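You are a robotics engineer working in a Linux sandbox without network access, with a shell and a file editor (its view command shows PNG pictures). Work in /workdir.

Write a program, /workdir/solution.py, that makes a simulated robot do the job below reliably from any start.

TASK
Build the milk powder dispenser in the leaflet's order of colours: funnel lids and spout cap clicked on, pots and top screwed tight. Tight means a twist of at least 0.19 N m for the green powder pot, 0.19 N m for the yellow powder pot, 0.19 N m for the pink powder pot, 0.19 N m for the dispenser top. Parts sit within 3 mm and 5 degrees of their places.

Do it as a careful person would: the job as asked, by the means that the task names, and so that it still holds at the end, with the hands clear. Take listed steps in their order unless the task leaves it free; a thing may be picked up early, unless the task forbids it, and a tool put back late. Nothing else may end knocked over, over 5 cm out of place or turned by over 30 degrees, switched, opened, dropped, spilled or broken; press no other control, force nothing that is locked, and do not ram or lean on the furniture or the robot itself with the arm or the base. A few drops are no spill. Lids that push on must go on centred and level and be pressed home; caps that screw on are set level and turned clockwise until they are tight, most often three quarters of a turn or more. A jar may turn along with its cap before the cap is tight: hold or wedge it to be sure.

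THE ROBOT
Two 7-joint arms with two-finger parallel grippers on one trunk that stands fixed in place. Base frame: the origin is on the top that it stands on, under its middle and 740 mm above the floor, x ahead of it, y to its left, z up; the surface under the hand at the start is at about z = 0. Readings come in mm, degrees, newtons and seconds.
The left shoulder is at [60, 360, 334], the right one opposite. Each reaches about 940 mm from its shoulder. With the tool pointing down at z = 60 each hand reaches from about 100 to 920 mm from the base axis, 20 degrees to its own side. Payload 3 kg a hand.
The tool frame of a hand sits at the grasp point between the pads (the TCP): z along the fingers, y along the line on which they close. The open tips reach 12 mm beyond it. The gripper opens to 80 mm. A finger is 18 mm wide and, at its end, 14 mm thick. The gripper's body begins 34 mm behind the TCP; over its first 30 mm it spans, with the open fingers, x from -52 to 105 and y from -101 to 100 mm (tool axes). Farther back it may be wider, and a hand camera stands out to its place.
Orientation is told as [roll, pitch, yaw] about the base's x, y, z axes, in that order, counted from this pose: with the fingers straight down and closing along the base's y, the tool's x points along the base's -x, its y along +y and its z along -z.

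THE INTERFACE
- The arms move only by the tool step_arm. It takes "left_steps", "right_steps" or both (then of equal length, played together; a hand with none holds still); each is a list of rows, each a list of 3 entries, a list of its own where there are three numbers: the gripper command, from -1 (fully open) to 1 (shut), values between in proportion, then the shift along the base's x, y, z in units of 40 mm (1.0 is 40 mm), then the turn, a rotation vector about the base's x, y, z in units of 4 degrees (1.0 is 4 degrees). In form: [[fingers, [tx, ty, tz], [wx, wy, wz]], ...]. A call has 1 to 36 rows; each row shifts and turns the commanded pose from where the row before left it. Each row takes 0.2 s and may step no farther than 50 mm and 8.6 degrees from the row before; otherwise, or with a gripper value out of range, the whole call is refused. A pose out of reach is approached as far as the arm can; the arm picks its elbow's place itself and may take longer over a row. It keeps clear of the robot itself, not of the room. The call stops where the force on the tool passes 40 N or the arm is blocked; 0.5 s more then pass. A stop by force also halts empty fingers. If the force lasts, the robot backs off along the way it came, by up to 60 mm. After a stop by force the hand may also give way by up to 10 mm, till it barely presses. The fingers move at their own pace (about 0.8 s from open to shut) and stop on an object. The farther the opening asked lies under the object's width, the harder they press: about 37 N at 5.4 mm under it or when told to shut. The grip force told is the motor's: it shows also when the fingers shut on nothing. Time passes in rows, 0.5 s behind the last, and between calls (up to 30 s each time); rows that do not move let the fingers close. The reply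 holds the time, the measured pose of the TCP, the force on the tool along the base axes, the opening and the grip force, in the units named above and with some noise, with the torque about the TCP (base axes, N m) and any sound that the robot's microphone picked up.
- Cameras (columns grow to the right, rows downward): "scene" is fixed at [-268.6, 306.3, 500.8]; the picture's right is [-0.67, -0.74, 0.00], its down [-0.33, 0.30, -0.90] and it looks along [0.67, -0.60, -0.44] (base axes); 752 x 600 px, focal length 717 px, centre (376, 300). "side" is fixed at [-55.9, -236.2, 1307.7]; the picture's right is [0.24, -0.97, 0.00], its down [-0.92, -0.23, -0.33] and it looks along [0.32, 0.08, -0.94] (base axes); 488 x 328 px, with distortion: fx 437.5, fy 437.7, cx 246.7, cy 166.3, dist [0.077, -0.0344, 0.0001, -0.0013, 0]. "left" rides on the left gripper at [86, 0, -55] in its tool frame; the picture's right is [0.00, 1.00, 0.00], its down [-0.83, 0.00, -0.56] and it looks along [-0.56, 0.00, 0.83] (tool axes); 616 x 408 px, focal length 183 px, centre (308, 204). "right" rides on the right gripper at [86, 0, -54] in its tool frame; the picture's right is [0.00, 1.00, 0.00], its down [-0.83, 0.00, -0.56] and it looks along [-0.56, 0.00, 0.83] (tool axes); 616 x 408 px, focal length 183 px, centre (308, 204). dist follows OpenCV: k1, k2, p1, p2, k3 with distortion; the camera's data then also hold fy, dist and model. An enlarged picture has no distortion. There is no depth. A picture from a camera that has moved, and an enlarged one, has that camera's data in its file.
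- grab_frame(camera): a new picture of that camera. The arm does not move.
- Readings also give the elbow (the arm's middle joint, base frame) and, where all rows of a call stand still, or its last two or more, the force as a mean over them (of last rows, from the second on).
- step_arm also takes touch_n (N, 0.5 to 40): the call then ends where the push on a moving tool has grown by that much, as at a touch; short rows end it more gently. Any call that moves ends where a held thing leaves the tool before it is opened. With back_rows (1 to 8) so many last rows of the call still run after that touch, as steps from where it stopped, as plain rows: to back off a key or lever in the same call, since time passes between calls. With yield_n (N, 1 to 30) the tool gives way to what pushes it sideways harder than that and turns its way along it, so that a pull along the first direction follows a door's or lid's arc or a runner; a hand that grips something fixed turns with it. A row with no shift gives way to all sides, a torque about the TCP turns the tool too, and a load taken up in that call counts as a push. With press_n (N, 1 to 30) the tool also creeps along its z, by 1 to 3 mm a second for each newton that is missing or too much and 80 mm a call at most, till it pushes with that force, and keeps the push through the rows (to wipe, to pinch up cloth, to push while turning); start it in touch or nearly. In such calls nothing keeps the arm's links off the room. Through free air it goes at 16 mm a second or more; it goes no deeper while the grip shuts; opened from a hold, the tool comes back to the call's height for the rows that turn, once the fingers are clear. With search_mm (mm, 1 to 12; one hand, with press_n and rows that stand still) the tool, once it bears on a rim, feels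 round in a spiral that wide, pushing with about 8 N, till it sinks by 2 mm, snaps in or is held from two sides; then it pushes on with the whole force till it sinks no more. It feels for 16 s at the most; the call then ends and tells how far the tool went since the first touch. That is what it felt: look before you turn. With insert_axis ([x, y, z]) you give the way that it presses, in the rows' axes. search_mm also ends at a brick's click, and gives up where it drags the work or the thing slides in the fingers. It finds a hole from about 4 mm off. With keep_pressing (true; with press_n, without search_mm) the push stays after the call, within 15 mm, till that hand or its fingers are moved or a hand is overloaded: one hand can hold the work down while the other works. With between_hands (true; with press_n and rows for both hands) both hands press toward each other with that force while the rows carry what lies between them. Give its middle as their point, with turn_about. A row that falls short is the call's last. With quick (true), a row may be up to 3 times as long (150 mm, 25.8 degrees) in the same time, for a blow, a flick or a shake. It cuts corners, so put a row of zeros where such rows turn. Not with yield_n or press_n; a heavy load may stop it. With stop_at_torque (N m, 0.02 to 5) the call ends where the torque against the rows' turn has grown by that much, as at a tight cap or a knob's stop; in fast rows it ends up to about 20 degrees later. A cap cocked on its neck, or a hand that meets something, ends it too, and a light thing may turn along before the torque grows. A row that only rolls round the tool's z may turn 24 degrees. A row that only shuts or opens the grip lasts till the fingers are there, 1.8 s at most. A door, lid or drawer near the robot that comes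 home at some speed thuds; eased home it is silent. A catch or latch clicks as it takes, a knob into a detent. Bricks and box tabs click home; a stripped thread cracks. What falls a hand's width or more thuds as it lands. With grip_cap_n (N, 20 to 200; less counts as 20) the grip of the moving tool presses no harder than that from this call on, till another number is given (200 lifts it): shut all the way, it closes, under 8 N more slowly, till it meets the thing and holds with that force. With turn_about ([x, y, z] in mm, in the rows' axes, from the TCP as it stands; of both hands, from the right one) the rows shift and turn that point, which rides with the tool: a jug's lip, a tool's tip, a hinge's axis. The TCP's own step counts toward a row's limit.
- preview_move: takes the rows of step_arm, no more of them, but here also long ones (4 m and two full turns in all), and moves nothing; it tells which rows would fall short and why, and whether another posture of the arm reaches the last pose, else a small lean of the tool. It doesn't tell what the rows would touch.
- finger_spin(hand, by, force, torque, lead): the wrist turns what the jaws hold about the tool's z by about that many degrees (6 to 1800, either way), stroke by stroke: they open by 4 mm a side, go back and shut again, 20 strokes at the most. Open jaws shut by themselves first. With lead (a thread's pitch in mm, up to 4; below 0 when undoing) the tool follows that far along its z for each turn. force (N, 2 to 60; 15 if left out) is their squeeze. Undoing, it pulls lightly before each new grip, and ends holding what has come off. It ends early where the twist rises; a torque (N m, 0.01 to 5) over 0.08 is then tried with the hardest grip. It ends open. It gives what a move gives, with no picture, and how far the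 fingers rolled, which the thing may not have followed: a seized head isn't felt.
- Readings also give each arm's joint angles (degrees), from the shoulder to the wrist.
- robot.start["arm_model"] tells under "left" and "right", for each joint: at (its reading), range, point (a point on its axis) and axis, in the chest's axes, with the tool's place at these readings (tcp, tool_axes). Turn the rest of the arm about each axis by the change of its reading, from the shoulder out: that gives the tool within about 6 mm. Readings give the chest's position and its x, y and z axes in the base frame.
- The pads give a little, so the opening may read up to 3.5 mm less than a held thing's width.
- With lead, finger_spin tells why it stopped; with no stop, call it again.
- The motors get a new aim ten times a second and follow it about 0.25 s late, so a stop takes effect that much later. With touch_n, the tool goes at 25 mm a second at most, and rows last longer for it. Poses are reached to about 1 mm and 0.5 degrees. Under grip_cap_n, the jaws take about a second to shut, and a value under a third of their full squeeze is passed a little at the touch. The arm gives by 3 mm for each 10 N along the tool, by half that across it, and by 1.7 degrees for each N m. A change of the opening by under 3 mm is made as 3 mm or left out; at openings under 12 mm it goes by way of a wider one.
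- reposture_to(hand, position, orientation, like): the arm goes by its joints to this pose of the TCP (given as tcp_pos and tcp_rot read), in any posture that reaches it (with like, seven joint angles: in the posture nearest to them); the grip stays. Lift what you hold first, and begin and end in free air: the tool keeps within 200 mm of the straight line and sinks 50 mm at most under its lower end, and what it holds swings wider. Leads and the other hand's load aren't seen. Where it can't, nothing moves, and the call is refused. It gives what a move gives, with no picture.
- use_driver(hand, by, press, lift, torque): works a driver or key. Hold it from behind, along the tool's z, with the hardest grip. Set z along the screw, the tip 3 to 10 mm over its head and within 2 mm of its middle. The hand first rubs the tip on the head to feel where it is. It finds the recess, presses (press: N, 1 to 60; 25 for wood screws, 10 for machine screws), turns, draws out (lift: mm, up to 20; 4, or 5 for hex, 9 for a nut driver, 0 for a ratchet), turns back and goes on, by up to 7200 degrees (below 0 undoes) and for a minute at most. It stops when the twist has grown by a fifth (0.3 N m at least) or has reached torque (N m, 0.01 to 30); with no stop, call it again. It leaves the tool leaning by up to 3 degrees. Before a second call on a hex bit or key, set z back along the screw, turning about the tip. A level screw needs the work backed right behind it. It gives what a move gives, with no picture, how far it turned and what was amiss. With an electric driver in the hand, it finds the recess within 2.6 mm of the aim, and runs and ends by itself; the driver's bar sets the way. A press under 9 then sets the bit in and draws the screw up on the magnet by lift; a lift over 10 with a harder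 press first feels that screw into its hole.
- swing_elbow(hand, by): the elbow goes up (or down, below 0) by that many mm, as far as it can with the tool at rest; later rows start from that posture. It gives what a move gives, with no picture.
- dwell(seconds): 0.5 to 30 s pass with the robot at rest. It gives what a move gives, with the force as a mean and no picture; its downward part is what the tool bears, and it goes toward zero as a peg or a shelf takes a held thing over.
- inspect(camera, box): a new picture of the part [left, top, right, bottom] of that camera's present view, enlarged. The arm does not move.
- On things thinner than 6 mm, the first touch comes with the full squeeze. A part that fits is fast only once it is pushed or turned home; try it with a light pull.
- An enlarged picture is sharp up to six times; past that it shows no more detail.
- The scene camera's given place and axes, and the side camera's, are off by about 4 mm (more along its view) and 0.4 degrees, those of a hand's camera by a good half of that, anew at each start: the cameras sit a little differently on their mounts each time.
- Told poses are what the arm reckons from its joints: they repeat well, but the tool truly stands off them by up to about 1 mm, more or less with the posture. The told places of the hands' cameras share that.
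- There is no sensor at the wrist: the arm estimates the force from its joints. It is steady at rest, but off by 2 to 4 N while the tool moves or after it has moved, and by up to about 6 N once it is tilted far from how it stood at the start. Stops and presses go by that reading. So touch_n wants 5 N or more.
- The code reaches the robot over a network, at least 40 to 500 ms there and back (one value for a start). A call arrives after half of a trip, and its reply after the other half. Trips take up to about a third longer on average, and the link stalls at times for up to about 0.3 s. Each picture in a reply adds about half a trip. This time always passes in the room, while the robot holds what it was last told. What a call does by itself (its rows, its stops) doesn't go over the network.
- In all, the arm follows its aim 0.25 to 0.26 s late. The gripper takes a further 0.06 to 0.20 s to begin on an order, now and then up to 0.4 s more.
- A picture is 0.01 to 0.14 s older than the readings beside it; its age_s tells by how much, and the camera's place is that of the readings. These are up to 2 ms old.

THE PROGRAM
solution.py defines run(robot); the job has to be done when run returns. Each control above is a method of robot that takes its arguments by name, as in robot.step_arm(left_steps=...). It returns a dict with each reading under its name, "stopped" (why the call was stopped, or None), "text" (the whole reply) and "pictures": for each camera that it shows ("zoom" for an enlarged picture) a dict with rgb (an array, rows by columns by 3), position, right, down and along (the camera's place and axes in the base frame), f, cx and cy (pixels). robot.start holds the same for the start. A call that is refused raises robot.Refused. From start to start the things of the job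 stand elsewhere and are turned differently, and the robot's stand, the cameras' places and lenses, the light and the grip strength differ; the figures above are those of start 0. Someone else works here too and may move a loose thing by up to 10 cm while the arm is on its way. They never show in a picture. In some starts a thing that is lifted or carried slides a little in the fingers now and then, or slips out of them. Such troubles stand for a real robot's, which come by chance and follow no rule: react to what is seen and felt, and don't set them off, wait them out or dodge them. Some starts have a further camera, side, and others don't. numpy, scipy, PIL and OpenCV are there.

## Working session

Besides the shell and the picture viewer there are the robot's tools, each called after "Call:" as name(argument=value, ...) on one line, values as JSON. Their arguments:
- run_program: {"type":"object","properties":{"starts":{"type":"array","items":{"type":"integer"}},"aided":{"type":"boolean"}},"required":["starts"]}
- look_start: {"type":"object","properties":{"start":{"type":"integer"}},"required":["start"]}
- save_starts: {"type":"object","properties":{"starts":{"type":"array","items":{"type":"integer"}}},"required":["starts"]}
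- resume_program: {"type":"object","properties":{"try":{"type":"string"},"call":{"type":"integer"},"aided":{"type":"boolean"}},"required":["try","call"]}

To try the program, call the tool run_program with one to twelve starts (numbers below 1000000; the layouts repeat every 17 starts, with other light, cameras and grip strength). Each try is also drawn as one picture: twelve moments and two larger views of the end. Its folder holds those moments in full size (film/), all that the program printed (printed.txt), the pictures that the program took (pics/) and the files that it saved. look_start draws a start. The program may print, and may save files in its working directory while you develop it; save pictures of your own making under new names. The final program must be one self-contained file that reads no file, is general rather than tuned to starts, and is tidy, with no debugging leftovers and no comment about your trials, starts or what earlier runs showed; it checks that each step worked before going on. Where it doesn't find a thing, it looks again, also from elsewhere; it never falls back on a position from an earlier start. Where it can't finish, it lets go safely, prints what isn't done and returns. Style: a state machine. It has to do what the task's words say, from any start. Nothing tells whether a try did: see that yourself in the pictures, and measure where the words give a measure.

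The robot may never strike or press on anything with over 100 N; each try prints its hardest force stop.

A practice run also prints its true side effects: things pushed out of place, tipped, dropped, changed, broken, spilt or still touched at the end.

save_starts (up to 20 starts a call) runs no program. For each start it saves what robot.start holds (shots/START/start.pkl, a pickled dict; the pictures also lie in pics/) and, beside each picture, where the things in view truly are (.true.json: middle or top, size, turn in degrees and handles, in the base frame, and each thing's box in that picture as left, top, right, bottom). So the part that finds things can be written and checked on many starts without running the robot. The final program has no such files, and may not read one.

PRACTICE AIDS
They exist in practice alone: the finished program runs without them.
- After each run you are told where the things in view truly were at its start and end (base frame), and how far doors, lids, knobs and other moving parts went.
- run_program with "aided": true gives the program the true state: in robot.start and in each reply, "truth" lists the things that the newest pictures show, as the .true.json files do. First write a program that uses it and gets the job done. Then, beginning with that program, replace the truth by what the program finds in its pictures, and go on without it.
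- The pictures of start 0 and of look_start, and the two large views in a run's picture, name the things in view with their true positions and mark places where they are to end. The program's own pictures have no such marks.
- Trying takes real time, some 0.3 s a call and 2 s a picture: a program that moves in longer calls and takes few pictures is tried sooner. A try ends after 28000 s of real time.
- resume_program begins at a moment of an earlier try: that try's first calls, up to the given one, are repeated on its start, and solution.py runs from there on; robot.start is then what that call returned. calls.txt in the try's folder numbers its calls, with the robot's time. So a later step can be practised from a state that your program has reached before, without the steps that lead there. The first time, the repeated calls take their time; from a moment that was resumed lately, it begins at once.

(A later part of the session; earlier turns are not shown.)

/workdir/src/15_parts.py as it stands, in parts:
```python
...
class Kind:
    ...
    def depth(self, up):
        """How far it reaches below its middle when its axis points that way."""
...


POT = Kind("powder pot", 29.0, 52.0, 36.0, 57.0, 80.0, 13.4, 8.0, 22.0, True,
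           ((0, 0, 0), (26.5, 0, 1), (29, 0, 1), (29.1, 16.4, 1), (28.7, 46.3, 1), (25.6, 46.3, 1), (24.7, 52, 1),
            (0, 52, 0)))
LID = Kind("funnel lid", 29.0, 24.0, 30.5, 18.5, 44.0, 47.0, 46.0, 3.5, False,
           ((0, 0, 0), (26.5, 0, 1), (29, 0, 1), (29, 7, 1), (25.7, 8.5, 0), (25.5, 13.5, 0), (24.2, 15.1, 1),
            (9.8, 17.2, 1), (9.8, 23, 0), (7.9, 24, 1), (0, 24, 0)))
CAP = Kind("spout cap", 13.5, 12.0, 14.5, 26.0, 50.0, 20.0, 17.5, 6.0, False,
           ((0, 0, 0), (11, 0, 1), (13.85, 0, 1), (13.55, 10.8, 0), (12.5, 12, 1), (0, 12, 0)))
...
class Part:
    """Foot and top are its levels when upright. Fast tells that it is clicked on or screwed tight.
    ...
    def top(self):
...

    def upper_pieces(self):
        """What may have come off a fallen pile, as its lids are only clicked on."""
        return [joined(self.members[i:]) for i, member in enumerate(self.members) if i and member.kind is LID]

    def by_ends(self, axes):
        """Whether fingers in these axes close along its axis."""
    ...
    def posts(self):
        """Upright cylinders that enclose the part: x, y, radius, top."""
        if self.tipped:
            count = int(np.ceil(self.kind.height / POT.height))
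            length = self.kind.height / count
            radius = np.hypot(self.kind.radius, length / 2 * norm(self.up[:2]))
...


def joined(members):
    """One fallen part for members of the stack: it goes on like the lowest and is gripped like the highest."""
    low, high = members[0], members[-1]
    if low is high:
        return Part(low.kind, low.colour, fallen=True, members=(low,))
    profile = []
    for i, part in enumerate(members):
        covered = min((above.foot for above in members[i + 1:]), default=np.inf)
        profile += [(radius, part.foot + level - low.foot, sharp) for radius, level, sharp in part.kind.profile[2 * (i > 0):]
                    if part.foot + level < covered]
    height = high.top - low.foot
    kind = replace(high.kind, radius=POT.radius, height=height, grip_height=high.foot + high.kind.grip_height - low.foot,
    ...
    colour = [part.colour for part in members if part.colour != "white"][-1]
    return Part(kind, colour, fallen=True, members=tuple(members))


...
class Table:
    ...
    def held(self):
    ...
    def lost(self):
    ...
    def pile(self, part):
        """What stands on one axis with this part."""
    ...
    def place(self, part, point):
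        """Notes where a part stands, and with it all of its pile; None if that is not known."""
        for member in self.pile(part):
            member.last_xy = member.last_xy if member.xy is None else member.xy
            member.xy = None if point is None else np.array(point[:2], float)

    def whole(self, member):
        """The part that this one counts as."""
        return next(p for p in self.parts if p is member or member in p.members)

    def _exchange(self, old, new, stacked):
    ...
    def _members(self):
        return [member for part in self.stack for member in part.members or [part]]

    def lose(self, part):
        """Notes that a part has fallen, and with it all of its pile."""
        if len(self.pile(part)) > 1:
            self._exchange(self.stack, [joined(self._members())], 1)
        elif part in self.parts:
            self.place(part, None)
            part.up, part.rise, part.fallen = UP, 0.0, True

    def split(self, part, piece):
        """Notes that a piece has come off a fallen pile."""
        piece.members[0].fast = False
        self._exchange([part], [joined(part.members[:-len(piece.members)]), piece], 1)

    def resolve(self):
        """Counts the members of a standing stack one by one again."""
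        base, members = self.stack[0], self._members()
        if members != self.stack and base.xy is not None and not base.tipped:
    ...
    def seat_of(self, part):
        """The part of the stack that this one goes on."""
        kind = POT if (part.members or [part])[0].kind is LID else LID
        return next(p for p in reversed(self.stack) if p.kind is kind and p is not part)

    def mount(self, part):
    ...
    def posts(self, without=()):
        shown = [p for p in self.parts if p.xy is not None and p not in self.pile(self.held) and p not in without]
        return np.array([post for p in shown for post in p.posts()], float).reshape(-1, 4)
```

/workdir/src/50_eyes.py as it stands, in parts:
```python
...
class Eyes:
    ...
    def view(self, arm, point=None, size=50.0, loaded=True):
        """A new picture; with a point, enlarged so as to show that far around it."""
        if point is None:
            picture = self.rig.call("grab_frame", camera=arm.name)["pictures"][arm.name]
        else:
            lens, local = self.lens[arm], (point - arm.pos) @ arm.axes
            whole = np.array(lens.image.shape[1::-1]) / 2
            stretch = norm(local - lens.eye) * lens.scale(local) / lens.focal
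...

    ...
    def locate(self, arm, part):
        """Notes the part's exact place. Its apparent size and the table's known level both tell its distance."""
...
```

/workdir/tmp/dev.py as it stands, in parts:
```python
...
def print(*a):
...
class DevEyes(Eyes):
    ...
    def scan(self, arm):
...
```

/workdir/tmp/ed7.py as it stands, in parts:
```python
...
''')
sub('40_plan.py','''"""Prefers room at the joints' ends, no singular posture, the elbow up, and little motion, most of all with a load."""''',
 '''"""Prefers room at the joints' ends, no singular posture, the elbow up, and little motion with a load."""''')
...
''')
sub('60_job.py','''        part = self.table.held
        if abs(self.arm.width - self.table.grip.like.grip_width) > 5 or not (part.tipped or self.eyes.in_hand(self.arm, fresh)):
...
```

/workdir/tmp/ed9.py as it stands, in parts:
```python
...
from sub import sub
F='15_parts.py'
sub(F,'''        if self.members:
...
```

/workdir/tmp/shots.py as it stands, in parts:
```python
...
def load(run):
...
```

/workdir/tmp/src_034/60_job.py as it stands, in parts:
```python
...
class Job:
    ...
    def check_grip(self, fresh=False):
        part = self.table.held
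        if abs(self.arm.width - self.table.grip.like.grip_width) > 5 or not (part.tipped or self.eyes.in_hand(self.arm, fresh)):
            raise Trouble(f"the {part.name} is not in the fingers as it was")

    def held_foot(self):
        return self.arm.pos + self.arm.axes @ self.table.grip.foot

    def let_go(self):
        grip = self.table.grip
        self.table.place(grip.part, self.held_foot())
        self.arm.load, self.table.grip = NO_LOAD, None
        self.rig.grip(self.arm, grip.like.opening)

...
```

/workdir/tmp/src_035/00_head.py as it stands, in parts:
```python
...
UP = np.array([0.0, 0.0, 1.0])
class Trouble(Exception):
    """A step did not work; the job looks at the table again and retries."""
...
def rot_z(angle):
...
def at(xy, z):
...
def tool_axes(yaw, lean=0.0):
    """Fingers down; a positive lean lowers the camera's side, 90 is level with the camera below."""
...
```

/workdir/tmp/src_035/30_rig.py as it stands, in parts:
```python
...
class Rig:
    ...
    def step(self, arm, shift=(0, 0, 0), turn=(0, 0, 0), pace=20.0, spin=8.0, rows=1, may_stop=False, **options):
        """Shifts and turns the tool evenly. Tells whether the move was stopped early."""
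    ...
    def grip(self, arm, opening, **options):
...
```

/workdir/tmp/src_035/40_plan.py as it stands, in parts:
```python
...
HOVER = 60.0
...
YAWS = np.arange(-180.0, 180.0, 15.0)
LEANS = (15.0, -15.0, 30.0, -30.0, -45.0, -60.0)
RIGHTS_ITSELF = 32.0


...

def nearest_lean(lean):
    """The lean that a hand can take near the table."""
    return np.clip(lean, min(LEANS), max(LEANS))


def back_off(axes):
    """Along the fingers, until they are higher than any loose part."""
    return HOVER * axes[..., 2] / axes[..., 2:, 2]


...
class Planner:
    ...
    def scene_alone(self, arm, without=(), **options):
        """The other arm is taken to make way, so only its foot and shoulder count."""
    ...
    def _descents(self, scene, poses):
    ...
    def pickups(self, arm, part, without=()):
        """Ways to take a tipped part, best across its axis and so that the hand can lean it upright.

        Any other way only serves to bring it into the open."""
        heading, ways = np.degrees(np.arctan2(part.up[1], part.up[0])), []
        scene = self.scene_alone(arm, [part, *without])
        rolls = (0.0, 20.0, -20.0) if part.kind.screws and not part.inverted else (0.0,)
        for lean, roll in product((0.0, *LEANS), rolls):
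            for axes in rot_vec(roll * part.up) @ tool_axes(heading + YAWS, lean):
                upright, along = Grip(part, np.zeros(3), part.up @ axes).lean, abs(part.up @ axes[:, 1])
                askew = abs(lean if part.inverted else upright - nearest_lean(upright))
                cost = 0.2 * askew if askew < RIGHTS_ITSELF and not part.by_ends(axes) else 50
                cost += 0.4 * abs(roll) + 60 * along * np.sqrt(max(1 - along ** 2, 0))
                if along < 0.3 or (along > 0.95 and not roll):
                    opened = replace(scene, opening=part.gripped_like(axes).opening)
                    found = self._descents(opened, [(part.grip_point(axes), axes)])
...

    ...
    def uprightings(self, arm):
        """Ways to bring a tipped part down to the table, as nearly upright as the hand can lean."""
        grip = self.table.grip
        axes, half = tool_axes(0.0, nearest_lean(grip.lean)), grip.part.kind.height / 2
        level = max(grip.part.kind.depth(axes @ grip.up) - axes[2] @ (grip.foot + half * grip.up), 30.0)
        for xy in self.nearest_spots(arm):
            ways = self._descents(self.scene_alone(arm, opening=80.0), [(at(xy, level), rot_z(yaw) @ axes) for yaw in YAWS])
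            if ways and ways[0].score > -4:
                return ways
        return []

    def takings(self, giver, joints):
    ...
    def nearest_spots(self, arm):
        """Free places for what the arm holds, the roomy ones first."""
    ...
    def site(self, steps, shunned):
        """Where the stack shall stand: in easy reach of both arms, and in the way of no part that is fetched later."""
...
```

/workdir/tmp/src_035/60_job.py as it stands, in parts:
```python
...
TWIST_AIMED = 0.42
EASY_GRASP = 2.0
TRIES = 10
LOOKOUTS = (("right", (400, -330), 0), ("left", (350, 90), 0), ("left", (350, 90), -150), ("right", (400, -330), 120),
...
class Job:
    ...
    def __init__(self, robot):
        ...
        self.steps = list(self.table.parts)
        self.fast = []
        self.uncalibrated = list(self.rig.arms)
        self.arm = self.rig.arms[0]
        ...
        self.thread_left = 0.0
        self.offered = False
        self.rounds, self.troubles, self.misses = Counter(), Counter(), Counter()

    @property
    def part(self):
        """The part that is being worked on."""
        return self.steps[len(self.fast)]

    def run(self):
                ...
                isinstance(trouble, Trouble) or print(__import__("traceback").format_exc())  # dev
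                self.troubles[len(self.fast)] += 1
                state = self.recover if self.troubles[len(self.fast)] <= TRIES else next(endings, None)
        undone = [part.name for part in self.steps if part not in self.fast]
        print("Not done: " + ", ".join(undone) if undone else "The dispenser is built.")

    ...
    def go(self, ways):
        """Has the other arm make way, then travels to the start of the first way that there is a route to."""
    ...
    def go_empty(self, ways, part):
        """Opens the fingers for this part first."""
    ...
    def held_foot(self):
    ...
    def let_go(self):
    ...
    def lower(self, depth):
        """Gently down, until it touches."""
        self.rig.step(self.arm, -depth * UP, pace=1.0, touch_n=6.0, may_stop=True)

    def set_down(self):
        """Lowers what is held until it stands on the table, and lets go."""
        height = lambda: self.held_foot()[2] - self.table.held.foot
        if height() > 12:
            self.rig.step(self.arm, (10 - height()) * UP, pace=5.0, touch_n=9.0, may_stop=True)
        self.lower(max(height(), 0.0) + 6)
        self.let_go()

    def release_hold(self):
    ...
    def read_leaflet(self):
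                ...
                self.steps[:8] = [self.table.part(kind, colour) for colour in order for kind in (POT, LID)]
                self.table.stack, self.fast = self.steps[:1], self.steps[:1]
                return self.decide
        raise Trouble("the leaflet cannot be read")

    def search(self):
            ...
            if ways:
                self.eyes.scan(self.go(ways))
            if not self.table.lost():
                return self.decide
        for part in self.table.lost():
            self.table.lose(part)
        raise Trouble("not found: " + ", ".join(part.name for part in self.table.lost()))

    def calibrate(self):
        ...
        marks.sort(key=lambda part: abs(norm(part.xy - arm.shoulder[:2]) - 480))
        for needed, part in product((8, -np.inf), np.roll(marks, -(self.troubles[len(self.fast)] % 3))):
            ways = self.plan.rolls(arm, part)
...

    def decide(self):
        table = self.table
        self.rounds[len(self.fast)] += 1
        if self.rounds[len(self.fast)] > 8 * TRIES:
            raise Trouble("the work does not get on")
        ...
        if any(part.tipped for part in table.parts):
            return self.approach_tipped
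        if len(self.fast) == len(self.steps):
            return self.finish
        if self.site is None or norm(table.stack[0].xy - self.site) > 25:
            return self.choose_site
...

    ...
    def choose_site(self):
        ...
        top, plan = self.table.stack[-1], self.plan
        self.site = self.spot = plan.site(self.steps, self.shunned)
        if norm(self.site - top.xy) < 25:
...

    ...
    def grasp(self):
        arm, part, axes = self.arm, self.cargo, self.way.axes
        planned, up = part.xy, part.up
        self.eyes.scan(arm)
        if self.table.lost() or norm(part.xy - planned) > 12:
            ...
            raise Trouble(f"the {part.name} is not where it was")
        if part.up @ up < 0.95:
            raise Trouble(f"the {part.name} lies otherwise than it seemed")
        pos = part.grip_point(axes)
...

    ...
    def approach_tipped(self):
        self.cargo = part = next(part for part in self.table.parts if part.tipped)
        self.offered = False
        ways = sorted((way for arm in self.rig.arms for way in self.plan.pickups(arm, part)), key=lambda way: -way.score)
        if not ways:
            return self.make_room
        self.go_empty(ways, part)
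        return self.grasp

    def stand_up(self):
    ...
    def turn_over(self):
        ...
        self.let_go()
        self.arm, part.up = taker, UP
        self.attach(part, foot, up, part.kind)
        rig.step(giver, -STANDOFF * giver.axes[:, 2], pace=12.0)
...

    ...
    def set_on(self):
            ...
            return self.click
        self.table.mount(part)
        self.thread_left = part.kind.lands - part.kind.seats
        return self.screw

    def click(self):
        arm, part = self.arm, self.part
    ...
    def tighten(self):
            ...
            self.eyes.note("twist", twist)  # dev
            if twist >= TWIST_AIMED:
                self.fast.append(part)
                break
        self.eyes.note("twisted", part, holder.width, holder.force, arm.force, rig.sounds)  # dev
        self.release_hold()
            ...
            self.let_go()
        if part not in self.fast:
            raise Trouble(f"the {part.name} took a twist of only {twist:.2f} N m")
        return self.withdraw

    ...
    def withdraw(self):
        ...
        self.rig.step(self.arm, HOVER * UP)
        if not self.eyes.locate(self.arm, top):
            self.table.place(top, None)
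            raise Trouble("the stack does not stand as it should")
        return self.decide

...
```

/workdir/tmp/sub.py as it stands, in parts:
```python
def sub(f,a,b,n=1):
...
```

```bash
cd /workdir; cat tmp/t_any.py; cat tmp/dev.py; cat tmp/offl.py; cat tmp/mk_resume.py; cat tmp/e18.py; cat tmp/build.sh
```

```text
exec(open('/workdir/tmp/offl.py').read())
import cv2,json
from shots import sheet
def pic(run,n):
    f=glob.glob(f'/workdir/runs/{run}/pics/{n:03d}_*.png')[0]; c=json.load(open(f[:-4]+'.json')); c={k:np.array(v) for k,v in c.items()}
    c['rgb']=cv2.imread(f)[...,::-1].copy(); return c
ST=pickle.load(open('/workdir/shots/0/start.pkl','rb')); A=Arm('right',ST); P0=ST['pictures']['right']
LENS=A.axes.T@np.array([P0[k] for k in ('right','down','along')]).T
def view_at(run,n,wide):
    c=pic(run,n); w=pic(run,wide); axes=np.array([w[k] for k in ('right','down','along')]).T@LENS.T
    pos=w['position']-axes@[86,0,-54.5]
    return View(c,c['position'].astype(float),np.vstack([A.hand_balls(pos,axes,80.0),MAST])),c['rgb']
def stack(n):
    t=Table(); st=[t.part(k,c) for c in HUES for k in (POT,LID)]; st[0].xy=np.zeros(2); t.stack=[st[0]]
    for p in st[1:n]: t.mount(p)
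    return t.stack
def draw(im,v,kind,fit,col):
    axes=axes_along(fit.up); foot=fit.foot+UP*kind.depth(fit.up)-fit.up*kind.height/2
    pts,_,_=outline([(kind.profile,0.0)],(v.eye-foot)@axes)
    for p in v.pixels(foot+pts@axes.T): cv2.circle(im,(int(p[0]+.5),int(p[1]+.5)),1,col,-1)
def zooms(run,point,first):
    wide=None
    for f in sorted(glob.glob(f'/workdir/runs/{run}/pics/*.png')):
        n=int(os.path.basename(f)[:3])
        if 'zoom' not in f: wide=n; continue
        if n<first: continue
        c=json.load(open(f[:-4]+'.json')); d=np.array(point)-c['position']; z=d@c['along']
        u,v=c['f']*(d@c['right'])/z+c['cx'],c['f']*(d@c['down'])/z+c['cy']
        if z>0 and abs(u-308)<130 and abs(v-204)<100: yield n,wide
if __name__=='__main__':
  cases=[('035_start104',[229,-171,39],110,[Part(POT,'blue')],470),('035_start110',[482,-127,61],188,[joined(stack(3)),*joined(stack(3)).upper_pieces()],999),
       ('035_start109',[421,-119,30],347,[joined(stack(5)),*joined(stack(5)).upper_pieces()],999),('035_start109',[442,-213,29],347,[joined(stack(3)),*joined(stack(3)).upper_pieces()],999)]
  items=[]
  for run,point,first,parts,last in cases:
    zs=[z for z in zooms(run,point,first) if z[0]<last]; seen=[]
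    for n,wide in zs:
        v,im=view_at(run,n,wide)
        if any(norm(v.eye-e)<20 for e in seen) or len(seen)>=5: continue
        seen.append(v.eye); best=None
        for part in parts:
            t0=time.time(); poses=Cover(v,part).poses(np.array(point)+[6,-6,0]); t1=time.time(); fit=fit_anyhow(v,part.kind,poses)
            print(run,n,'eye z %.0f'%v.eye[2],len(part.members),'marks',[int(p[0]) for p in poses],'foot',fit.foot,'up',fit.up.round(2).tolist(),'q %.2f'%fit.quality,'%.1fs %.1fs'%(t1-t0,time.time()-t1))
            if poses and (best is None or poses[0][0]>best[0]): best=(poses[0][0],part,fit)
        if best: draw(im,v,best[1].kind,best[2],(255,0,0))
        items.append((im,f'{run[-3:]}:{n}'))
  sheet(items,4,400)


import pickle, time, traceback, builtins
LOG = open('log.txt', 'w')
def print(*a):
    builtins.print(*a, file=LOG, flush=True)
    if not str(a[0]).startswith((' ', '[')): builtins.print(*a)
np.set_printoptions(precision=2, suppress=True, linewidth=220)
class DevEyes(Eyes):
    """Logs against the truth (where there is one) and saves the pictures."""
    def __init__(self, rig, table):
        super().__init__(rig, table)
        self.T = {}; self.n = 0; self.calls = 0
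        self.take(rig.robot.start)
        call = rig.call
        def spy(control, **k):
            self.calls += 1
            r = call(control, **k); self.take(r); self.last = r
            extra = [l for l in r['text'].split('\n') if 'heard' in l or 'reach' in l or 'left the' in l or 'slid' in l or 'slip' in l]
            if extra and control != 'inspect': print('   call', self.calls, control, [e[:200] for e in extra])
            return r
        rig.call = spy
    def take(self, r):
        for t in r.get('truth', []):
            o = self.T.get(t['name'])
            if o and not self.table.held and t['name'] not in [p.name for p in self.table.stack] and norm(np.subtract(t['centre'], o['centre'])) > 3: print('   TRUTH MOVED', t['name'], o['centre'], t['centre'], t['tilt'])
            self.T[t['name']] = t
    def view(self, arm, point=None, size=50.0, loaded=True):
        v = super().view(arm, point, size, loaded); self.arm = arm
        c = self.last['pictures']['zoom' if point is not None else arm.name]
        d = dict(c); d['rgb'] = cv2.imencode('.png', c['rgb'])[1]; self.n += 1; g = self.table.grip
        pickle.dump(dict(tag=traceback.extract_stack(limit=2)[0].name, arm=arm.name, cam=d, eye=v.eye, blockers=v.blockers, part=None, point=point, truth=dict(self.T), pos=arm.pos, axes=arm.axes, joints={a.name: a.joints for a in self.rig.arms},
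                         stack=[p.name for p in self.table.stack], held=g and (g.part.name, g.foot, g.up), known={p.name: p.xy for p in self.table.parts}, leaflet=self.table.leaflet and (self.table.leaflet.middle, self.table.leaflet.yaw), call=self.calls), open(f'shot_{self.n:03d}.pkl', 'wb'))
        return v
    def err(self, part, xy):
        t = self.T.get(part.name)
        return 'no truth' if t is None or xy is None else xy[:2] - t['centre'][:2]
    def scan(self, arm):
        before = {p: p.xy for p in self.table.parts}; n = self.n + 1
        super().scan(arm)
        print(f'  scan #{n} {arm.name}', *[f'{p.name[:3]}{p.kind.name[-3:]} {"LOST" if p.xy is None else np.round(self.err(p, p.xy)) if self.T else p.xy.round()}' for p in self.table.parts if p.xy is not before[p]])
    def note(self, what, *a):
        if what == 'candidate': print(f'    cand #{self.n}', a[0].name, a[1].round(), '%.2f %.2f %.2f' % a[2:])
        elif what == 'measure': print(f'  measure #{self.n}', a[0].name, self.arm.name, 'err', self.err(a[0], a[1]), 'z %.1f q %.2f' % (a[1][2], a[2]), 'tilt', self.T.get(a[0].name, {}).get('tilt'))
        elif what == 'in_hand':
            g = self.table.grip; t = self.T.get(a[0].name); arm = self.arm
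            true = t and (np.array(t['centre']) - arm.pos - arm.axes @ (g.foot + g.up * a[0].kind.height / 2)) @ (arm.axes @ TOOL_DOWN if abs(g.lean) < 9 else arm.axes)
            print(f'  in_hand #{self.n}', a[0].name, a[1] - (0 if a[3] else self.bias), 'q %.2f' % a[2], 'fresh' if a[3] else '', 'true', true, t and t['tilt'], 'w', arm.width)
        elif what == 'twist': print('      twist %.2f' % a[0])
        elif what in ('pressed', 'twisted') and self.T:
            self.rig.call('grab_frame', camera='scene'); part = a[0]
            seat = self.table.seat_of(part); x, b, c = self.T[part.name], self.T[seat.name], self.T[self.table.stack[0].name]
            print(' ', what, part.name, *a[1:], 'true z', x['foot_top_z'][0] - b['foot_top_z'][0], 'rel', (x['yaw'] - b['yaw']) % 360, 'base', c['centre'], c['tilt'])
        else: print(' ', what, *[x.name if isinstance(x, Part) else round(x, 2) if isinstance(x, float) else x for x in a])
Eyes = DevEyes
def run(robot):
    job = Job(robot); go = job.go
    def spy(ways):
        arm = go(ways); print(f'[{job.eyes.calls}] {traceback.extract_stack(limit=2)[0].name} {job.part.name if len(job.fast) < 10 else "-"} {arm.name} score {job.way.score:.0f} lean {lean_of(job.way.axes):.0f} spot {job.spot}'); return arm
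    job.go = spy
    job.run()
"""Offline job from a logged shot: job_at(run, shot)."""
import sys,glob,os,warnings,pickle,time; sys.path.insert(0,'/workdir/tmp'); warnings.simplefilter('ignore')
from mock import *; from mapview import *
src=''.join(open(f).read() for f in sorted(glob.glob('/workdir/src/*.py'))+['/workdir/tmp/eyes_truth.py']); exec(src)
np.set_printoptions(precision=1,suppress=True,linewidth=200)
def job_at(run,shot):
    d=pickle.load(open(f'/workdir/runs/{run}/shot_{shot:03d}.pkl','rb'))
    lay=int(run.split('start')[1])%17
    m=Mock(globals(),lay,None); j=Job(m); t=j.table; by={p.name:p for p in t.parts}
    for n,xy in d['known'].items(): by[n].xy=xy
    t.leaflet=Leaflet(*d['leaflet']); j.uncalibrated=[]
    for n in d['stack']:
        p=by[n]
        if t.stack: p.foot=t.seat_of(p).foot+p.kind.seats; p.xy=t.stack[0].xy
        t.stack.append(p); j.fast.append(p)
    for a in j.rig.arms:
        a.joints=np.array(d['joints'][a.name]); a.pos,a.axes=a.tool(a.joints)
    j.arm=[a for a in j.rig.arms if a.name==d['arm']][0]
    if d['held']:
        t.grip=Grip(by[d['held'][0]],*d['held'][1:]); j.arm.load=t.grip.balls(); j.arm.width=t.held.kind.grip_width
    j.site=t.stack[0].xy
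    return j,d
"""python3 tmp/mk_resume.py RUN SHOT : writes tmp/state.py that restores the job's knowledge from a logged shot."""
import sys,pickle,numpy as np
run,shot=sys.argv[1],int(sys.argv[2])
d=pickle.load(open(f'/workdir/runs/{run}/shot_{shot:03d}.pkl','rb'))
print('call',d['call'],d['stack'],d['held'])
s=dict(stack=d['stack'],known={k:None if v is None else v.tolist() for k,v in d['known'].items()},leaflet=[d['leaflet'][0].tolist(),float(d['leaflet'][1])])
import re
s['mounts']={}
for l in open(f'/workdir/runs/{run}/log.txt'):
    m=re.match(r'\s+calibrate (\w+) \[(.*?)\]',l)
    if m: s['mounts'][m[1]]=[float(x) for x in m[2].split()[2:]]
open('/workdir/tmp/state.py','w').write('\nSTATE = '+repr(s)+'''
def restored(robot, stack=None):
    job = Job(robot); t = job.table; by = {p.name: p for p in t.parts}
    for n, xy in STATE['known'].items(): by[n].xy = None if xy is None else np.array(xy)
    t.leaflet = Leaflet(np.array(STATE['leaflet'][0]), STATE['leaflet'][1]); job.uncalibrated = []
    for a in job.rig.arms: job.eyes.mount[a] = job.eyes.mount[a] + STATE['mounts'].get(a.name, 0)
    for n in stack or STATE['stack']:
        p = by[n]
        if t.stack: p.foot = t.seat_of(p).foot + p.kind.seats; p.xy = t.stack[0].xy
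        t.stack.append(p); job.fast.append(p)
    return job
''')

def run(robot):
    for h in ('left', 'right'):
        if h not in robot.start['pictures']: robot.start['pictures'][h] = robot.grab_frame(camera=h)['pictures'][h]
    job = restored(robot); t = job.table
    for a in job.rig.arms: job.rig.grip(a, 80.0)
    for p in t.lost(): t.lose(p)
    job.site = t.stack[0].xy; job.uncalibrated = list(job.rig.arms) if CALIBRATE else []
    go = job.go
    def spy(ways):
        arm = go(ways); print(f'[{job.eyes.calls}] {traceback.extract_stack(limit=2)[0].name} {job.cargo and job.cargo.name} {arm.name} score {job.way.score:.0f} lean {lean_of(job.way.axes):.0f} {arm.pos.round()} spot {job.spot}'); return arm
    job.go = spy; job.take_stand = job.decide
    job.run()
CALIBRATE = False
cd /workdir
if [ $# -eq 0 ]; then cat src/*.py | grep -v '  # dev$' > solution.py; else cat src/*.py $@ > solution.py; fi
python3 -m py_compile solution.py && rm -rf __pycache__
```

```bash
cd /workdir; cat tmp/mock.py; cat tmp/eyes_truth.py; ls; ls tries 2>/dev/null | tail -30
```

```text
"""Kinematic stand-in for the robot, to test planning without the simulator."""
import sys,pickle,glob,json,time,os,copy
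import numpy as np
class Mock:
    class Refused(Exception): pass
    def __init__(s,ns,i,things=None):
        s.ns=ns; st=pickle.load(open(f'/workdir/shots/{i}/start.pkl','rb'))
        s.T={}
        for f in glob.glob(f'/workdir/shots/{i}/pics/*.true.json'):
            for t in json.load(open(f))['things']: s.T[t['name']]=t
        if things: things(s.T)
        s.A={h:ns['Arm'](h,st) for h in('left','right')}; s.J={h:a.joints for h,a in s.A.items()}; s.W={'left':80.,'right':80.}
        s.held={}; s.tw=0; s.n=0; s.stack=[]; s.travel=0
        s.start=dict(st,truth=list(copy.deepcopy(s.T).values()))
    def reply(s,text='',stopped=None):
        ns=s.ns; r={'text':text,'stopped':stopped,'truth':list(copy.deepcopy(s.T).values()),'pictures':{}}; s.n+=1
        for h,a in s.A.items():
            p,R=a.tool(s.J[h]); r.update({h+'_tcp_pos':p,h+'_tcp_rot':ns['Rotation'].from_matrix(R@ns['TOOL_DOWN']).as_euler('xyz',degrees=True),h+'_joint angles':s.J[h],h+'_wrist_force':[0,0,0],h+'_moment':[0,0,-s.tw],h+'_grip_width':s.W[h]})
        return r
    def setj(s,h,J):
        d=s.A[h].tool(J)[0]-s.A[h].tool(s.J[h])[0]; s.J[h]=J
        if s.held.get(h):
            for n in (s.stack if s.held[h] in s.stack and len(s.stack)>1 else [s.held[h]]): s.T[n]['centre']=list(np.array(s.T[n]['centre'])+d)
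    def step_arm(s,left_steps=None,right_steps=None,**k):
        h='left' if left_steps else 'right'; rows=left_steps or right_steps; a=s.A[h]
        sh=np.sum([r[1] for r in rows],0)*40; tu=np.sum([r[2] for r in rows],0)*4; w=(1-rows[0][0])*40; text=''; stop=None
        p,R=a.tool(s.J[h])
        if w<1 and s.W[h]>w and not s.held.get(h) and abs(R[2,2])>.5:
            n=min(s.T,key=lambda n:np.linalg.norm(np.array(s.T[n]['centre'])-p)+(0 if not s.stack or n not in s.stack[:-1] else 99)); s.held[h]=n; s.W[h]=18.5 if 'lid' in n else s.T[n]['size'][0]
        elif w<1 and abs(R[2,2])<.5 and not s.held.get(h): s.W[h]=58
        elif w>1: s.W[h]=w; s.held[h]=None; s.tw=0
        if abs(tu[2]+2)<.01: s.tw+=.2
        if 'touch_n' in k and s.held.get(h):
            n=s.held[h]; t=s.T[n]; foot=t['centre'][2]-t['size'][2]/2
            if n in s.stack or n=='blue powder pot': floor=s.stack.index(n)//2*54 if n in s.stack else 0
            elif np.linalg.norm(np.array(t['centre'][:2])-s.T['blue powder pot']['centre'][:2])>30: floor=0
            else:
                if not s.stack: s.stack.append('blue powder pot')
                b=[m for m in s.stack if ('pot' if 'lid' in n else 'lid') in m][-1]; floor=s.T[b]['centre'][2]-s.T[b]['size'][2]/2+(47 if 'lid' in n else 19 if 'cap' in n else 13.4)
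            if foot+sh[2]<floor: sh[2]=floor-foot; stop='touch'; s.pending=n
        if k.get('press_n',0)>5 and s.held.get(h):
            n=s.held[h]
            if n not in s.stack:
                sh[2]-=1 if 'lid' in n else 1.5 if 'cap' in n else 5.4; text='heard: snap' if 'lid' in n or 'cap' in n else ''
                s.setj(h,a.follow(s.J[h],sh)[-1]); sh=sh*0; s.stack.append(n)
        path=a.follow(s.J[h],sh,tu)
        if a.slack(path).min()<0: text='out of reach'; print('LIMIT',path[0].round(),path[-1].round()); path=np.clip(path,a.low+.1,a.high-.1)
        s.setj(h,path[-1])
        if stop and not s.stack and s.pending=='blue powder pot': s.stack.append(s.pending)
        return s.reply(text,stop)
    def reposture_to(s,hand,position,orientation,like):
        s.travel+=1; s.setj(hand,np.array(like)); return s.reply()
    def pic(s,key):
        r=s.reply(); r['pictures']={key:{'rgb':np.zeros((4,4,3),np.uint8)}}; return r
    def grab_frame(s,camera): return s.pic(camera)
    def inspect(s,camera,box): return s.pic('zoom')
    def dwell(s,seconds): return s.reply()
if __name__=='__main__':
    import io,contextlib,warnings,traceback
    warnings.simplefilter('ignore')
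    src=''.join(open(f).read() for f in sorted(glob.glob('/workdir/src/*.py'))+['/workdir/tmp/eyes_truth.py']); os.makedirs('/tmp/mock',exist_ok=True); os.chdir('/tmp/mock')
    for i in map(int,sys.argv[1:]):
        ns={'__name__':'__main__'}; exec(src,ns); m=Mock(ns,i); t=time.time(); out=io.StringIO(); err=''
        try:
            with contextlib.redirect_stdout(out): j=ns['Job'](m); j.run()
        except Exception as e: err=traceback.format_exc()[-600:] if 'Trouble' not in type(e).__name__ else str(e)
        print(i,'%.0fs'%(time.time()-t),'calls',m.n,'travel',m.travel,'site',j.table.parts[0].xy.round(),len(j.fast),err,[l[:70] for l in out.getvalue().split('\n')[:-1] if not l.startswith('The')][:12],flush=True)


class TruthEyes:
    def __init__(self, rig, table):
        self.rig, self.table = rig, table; self.log = []
    @property
    def T(self): return self.rig.robot.T
    def read_leaflet(self):
        L = self.T['dispenser leaflet']; self.table.leaflet = Leaflet(np.array(L['centre'][:2]) - 5.5 * rot_z(L['yaw'])[:2, 1], L['yaw']); return list(HUES)
    def scan(self, arm):
        for p in self.table.parts:
            if p is not self.table.held: p.xy = np.array(self.T[p.name]['centre'][:2])
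    def measure(self, arm, part, depth=0): return at(part.xy, 0)
    def calibrate(self, arm, s): return True
    def locate(self, arm, part):
        self.table.place(part, self.T[part.name]['centre']); return True
    def in_hand(self, arm, fresh=False): return True
    def note(self, what, *a):
        if what == 'hold': print('hold %d/%d/%d' % a[:3])
Eyes = TruthEyes
pics
runs
shots
solution.py
src
start0
tmp
```

```bash
cd /workdir; cat > tmp/ed10.py <<'EOF'
import sys; sys.path.insert(0,'/workdir/tmp')
from sub import sub
# ---- parts
P='15_parts.py'
sub(P,'''    def upper_pieces(self):
        """What may have come off a fallen pile, as its lids are only clicked on."""
        return [joined(self.members[i:]) for i, member in enumerate(self.members) if i and member.kind is LID]
''','''    @property
    def all_members(self):
        return self.members or (self,)

    def breaks(self):
        """The lower and upper pieces that a fallen pile may have come apart in, as its lids are only clicked on."""
        members = self.members
        return [[joined(members[:i]), joined(members[i:])] for i in range(1, len(members)) if members[i].kind is LID]
''')
sub(P,'''        """Upright cylinders that enclose the part: x, y, radius, top."""
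        if self.tipped:''','''        """Upright cylinders that enclose the part, where it is or was last: x, y, radius, top."""
        if self.xy is None:
            return [] if self.last_xy is None else [[*self.last_xy, self.kind.radius, self.top]]
        if self.tipped:''')
sub(P,'''    if low is high:
        return Part(low.kind, low.colour, fallen=True, members=(low,))
''','''    if low is high:
        return Part(low.kind, low.colour, fallen=True, last_xy=low.last_xy, members=(low,))
''')
sub(P,'''        profile += [(radius, part.foot + level - low.foot, sharp) for radius, level, sharp in part.kind.profile[2 * (i > 0):]
                    if part.foot + level < covered]
''','''        profile += [(radius, part.foot + level - low.foot, sharp)
                    for radius, level, sharp in part.kind.profile[2 * (i > 0):] if part.foot + level < covered]
''')
sub(P,'''    return Part(kind, colour, fallen=True, members=tuple(members))''','''    return Part(kind, colour, fallen=True, last_xy=low.last_xy, members=tuple(members))''')
sub(P,'''            member.last_xy = member.last_xy if member.xy is None else member.xy
            member.xy = None if point is None else np.array(point[:2], float)
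''','''            if point is None:
                member.xy, member.up, member.rise = None, UP, 0.0
            else:
                member.xy = member.last_xy = np.array(point[:2], float)
''')
sub(P,'''        return next(p for p in self.parts if p is member or member in p.members)
''','''        return next(p for p in self.parts if member in p.all_members)
''')
sub(P,'''        return [member for part in self.stack for member in part.members or [part]]
''','''        return [member for part in self.stack for member in part.all_members]
''')
sub(P,'''        if len(self.pile(part)) > 1:
            self._exchange(self.stack, [joined(self._members())], 1)
        elif part in self.parts:
            self.place(part, None)
            part.up, part.rise, part.fallen = UP, 0.0, True

    def split(self, part, piece):
        """Notes that a piece has come off a fallen pile."""
        piece.members[0].fast = False
        self._exchange([part], [joined(part.members[:-len(piece.members)]), piece], 1)
''','''        self.place(part, None)
        if len(self.pile(part)) > 1:
            self._exchange(self.stack, [joined(self._members())], 1)
        elif part in self.parts:
            part.fallen = True

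    def split(self, part, pieces):
        """Notes that a fallen pile has come apart."""
        pieces[1].members[0].fast = False
        self._exchange([part], pieces, 1)
''')
sub(P,'''        kind = POT if (part.members or [part])[0].kind is LID else LID
''','''        kind = POT if part.all_members[0].kind is LID else LID
''')
sub(P,'''        shown = [p for p in self.parts if p.xy is not None and p not in self.pile(self.held) and p not in without]
''','''        shown = [p for p in self.parts if p not in self.pile(self.held) and p not in without]
''')
# ---- planner
L='40_plan.py'
sub(L,'''RIGHTS_ITSELF = 32.0
''','')
sub(L,'''def nearest_lean(lean):
    """The lean that a hand can take near the table."""
    return np.clip(lean, min(LEANS), max(LEANS))


def back_off(axes):
    """Along the fingers, until they are higher than any loose part."""
    return HOVER * axes[..., 2] / axes[..., 2:, 2]
''','''def nearest_lean(lean, level=0.0):
    """The lean that a hand can take at this level over the table."""
    return np.clip(lean, -90.0 if level > 70 else min(LEANS), max(LEANS))


def back_off(axes):
    """Along the fingers, until they are higher than any loose part; a nearly level hand rises more steeply."""
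    return HOVER * (UP - axes[..., 2] * [1, 1, 0] / np.maximum(-axes[..., 2:, 2], 0.5))
''')
sub(L,'''        heading, ways = np.degrees(np.arctan2(part.up[1], part.up[0])), []
        scene = self.scene_alone(arm, [part, *without])
        rolls = (0.0, 20.0, -20.0) if part.kind.screws and not part.inverted else (0.0,)
''','''        kind, heading, ways = part.kind, np.degrees(np.arctan2(part.up[1], part.up[0])), []
        scene = self.scene_alone(arm, [part, *without])
        rolls = (0.0,) if part.inverted or kind in (LID, CAP) else (0.0, 20.0, -20.0)
''')
sub(L,'''                askew = abs(lean if part.inverted else upright - nearest_lean(upright))
                cost = 0.2 * askew if askew < RIGHTS_ITSELF and not part.by_ends(axes) else 50
                cost += 0.4 * abs(roll) + 60 * along * np.sqrt(max(1 - along ** 2, 0))
                if along < 0.3 or (along > 0.95 and not roll):
''','''                askew, least = (abs(lean if part.inverted else upright - nearest_lean(upright, level))
                                for level in (0.0, kind.band))
                cost = 0.2 * askew if least < kind.rights_itself and not part.by_ends(axes) else 50
                cost += 0.4 * abs(roll) + 60 * along * np.sqrt(max(1 - along ** 2, 0))
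                if along < 0.3 or (along > 0.95 and not roll and kind.height <= POT.height):
''')
sub(L,'''        grip = self.table.grip
        axes, half = tool_axes(0.0, nearest_lean(grip.lean)), grip.part.kind.height / 2
        level = max(grip.part.kind.depth(axes @ grip.up) - axes[2] @ (grip.foot + half * grip.up), 30.0)
        for xy in self.nearest_spots(arm):
            ways = self._descents(self.scene_alone(arm, opening=80.0), [(at(xy, level), rot_z(yaw) @ axes) for yaw in YAWS])
            if ways and ways[0].score > -4:
                return ways
        return []
''','''        grip, scene = self.table.grip, self.scene_alone(arm, opening=80.0)
        kind = grip.part.kind
        for lean in np.unique(np.linspace(nearest_lean(grip.lean, kind.band), nearest_lean(grip.lean), 4)):
            axes = tool_axes(0.0, lean)
            level = kind.depth(axes @ grip.up) - axes[2] @ (grip.foot + kind.height / 2 * grip.up)
            level = max(level, 14 + 18 * abs(axes[2, 0]))
            for xy in self.nearest_spots(arm):
                ways = self._descents(scene, [(at(xy, level), rot_z(yaw) @ axes) for yaw in YAWS])
                if ways and ways[0].score > -4:
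                    return ways
        return []
''')
# ---- job
J='60_job.py'
sub(J,'TRIES = 10','TRIES = 15')
sub(J,'''        self.fast = []
''','')
sub(J,'''    @property
    def part(self):
        """The part that is being worked on."""
        return self.steps[len(self.fast)]
''','''    @property
    def done(self):
        """How many steps are done."""
        return next((i for i, step in enumerate(self.steps) if not step.fast), len(self.steps))

    @property
    def part(self):
        """The part that is being worked on."""
        return self.table.whole(self.steps[self.done])
''')
sub(J,'''                self.troubles[len(self.fast)] += 1
                state = self.recover if self.troubles[len(self.fast)] <= TRIES else next(endings, None)
        undone = [part.name for part in self.steps if part not in self.fast]
''','''                self.troubles[self.done] += 1
                state = self.recover if self.troubles[self.done] <= TRIES else next(endings, None)
        undone = [step.name for step in self.steps if not step.fast]
        undone += [f"{part.name} has fallen" for part in self.table.stack if part.xy is None or part.tipped][-1:]
''')
sub(J,'''        """Gently down, until it touches."""
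        self.rig.step(self.arm, -depth * UP, pace=1.0, touch_n=6.0, may_stop=True)
''','''        """Gently down, until it touches. Tells whether it did."""
        return self.rig.step(self.arm, -depth * UP, pace=1.0, touch_n=6.0, may_stop=True)
''')
sub(J,'''        height = lambda: self.held_foot()[2] - self.table.held.foot
        if height() > 12:
            self.rig.step(self.arm, (10 - height()) * UP, pace=5.0, touch_n=9.0, may_stop=True)
        self.lower(max(height(), 0.0) + 6)
        self.let_go()
''','''        part = self.table.held
        height = lambda: self.held_foot()[2] - part.foot
        if height() > 12:
            self.rig.step(self.arm, (10 - height()) * UP, pace=5.0, touch_n=9.0, may_stop=True)
        if not self.lower(max(height(), 0.0) + 6) and part.foot > 0:
            self.lower(part.foot)
        complete = height() > -15
        self.let_go()
        if not complete:
            self.table.lose(part)
            raise Trouble("the stack has come apart")
''')
sub(J,'''                self.table.stack, self.fast = self.steps[:1], self.steps[:1]
''','''                self.table.stack, self.steps[0].fast = self.steps[:1], True
''')
sub(J,'''                self.eyes.scan(self.go(ways))
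            if not self.table.lost():
                return self.decide
''','''                self.eyes.scan(self.go(ways))
            for part in filter(self.table.covered, self.table.lost()):
                self.table.place(part, part.last_xy)
            if not self.table.lost():
                return self.decide
''')
sub(J,'''-(self.troubles[len(self.fast)] % 3)''','''-(self.troubles[self.done] % 3)''')
sub(J,'''        self.rounds[len(self.fast)] += 1
        if self.rounds[len(self.fast)] > 8 * TRIES:''','''        self.rounds[self.done] += 1
        if self.rounds[self.done] > 8 * TRIES:''')
sub(J,'''            return self.approach_tipped
        if len(self.fast) == len(self.steps):
''','''            return self.approach_tipped
        table.resolve()
        if self.done == len(self.steps):
''')
sub(J,'''plan.site(self.steps, self.shunned)''','''plan.site([self.table.whole(step) for step in self.steps], self.shunned)''')
sub(J,'''        planned, up = part.xy, part.up
''','''        planned, up, tipped = part.xy, part.up, part.tipped
''')
sub(J,'''        if part.up @ up < 0.95:
''','''        if part.up @ up < 0.95 or part.tipped != tipped:
''')
sub(J,'''        self.cargo = part = next(part for part in self.table.parts if part.tipped)
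        self.offered = False
        ways = sorted((way for arm in self.rig.arms for way in self.plan.pickups(arm, part)), key=lambda way: -way.score)
        if not ways:
            return self.make_room
        self.go_empty(ways, part)
        return self.grasp
''','''        self.offered = False
        for self.cargo in sorted((part for part in self.table.parts if part.tipped), key=lambda part: -part.rise):
            ways = [way for arm in self.rig.arms for way in self.plan.pickups(arm, self.cargo)]
            if ways:
                self.go_empty(sorted(ways, key=lambda way: -way.score), self.cargo)
                return self.grasp
        return self.make_room
''')
sub(J,'''        self.arm, part.up = taker, UP
''','''        self.arm, part.up, part.rise = taker, UP, 0.0
''')
sub(J,'''        self.table.mount(part)
        self.fast.append(part)
        self.let_go()
''','''        self.table.mount(part)
        self.steps[self.done].fast = True
        self.let_go()
        self.table.resolve()
''')
sub(J,'''            if twist >= TWIST_AIMED:
                self.fast.append(part)
                break
''','''            if twist >= TWIST_AIMED:
                part.fast = True
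                break
''')
sub(J,'''        if part not in self.fast:
''','''        if not part.fast:
''')
sub(J,'''        if not self.eyes.locate(self.arm, top):
            self.table.place(top, None)
            raise Trouble("the stack does not stand as it should")''','''        if not self.eyes.locate(self.arm, top):
            self.table.lose(top)
            raise Trouble("the stack does not stand as it should")''')
EOF
python3 tmp/ed10.py; grep -n "self.fast\|RIGHTS" src/*.py tmp/dev.py tmp/offl.py tmp/mock.py tmp/mk_resume.py; cat tmp/sub.py; python3 - <<'EOF'
import json,glob
f=glob.glob('/workdir/shots/0/pics/*scene.true.json')[0]
print(json.load(open(f))['things'][0])
EOF
```

```text
def sub(f,a,b,n=1):
    f='/workdir/src/'+f; s=open(f).read(); assert s.count(a)==n,(f,a,s.count(a)); open(f,'w').write(s.replace(a,b))
{'name': 'blue powder pot', 'centre': [484.0, -239.0, 26.0], 'size': [58.0, 58.0, 52.0], 'yaw': 4.0, 'tilt': 0, 'foot_top_z': [0.0, 52.0], 'box': [282, 290, 323, 339]}
```

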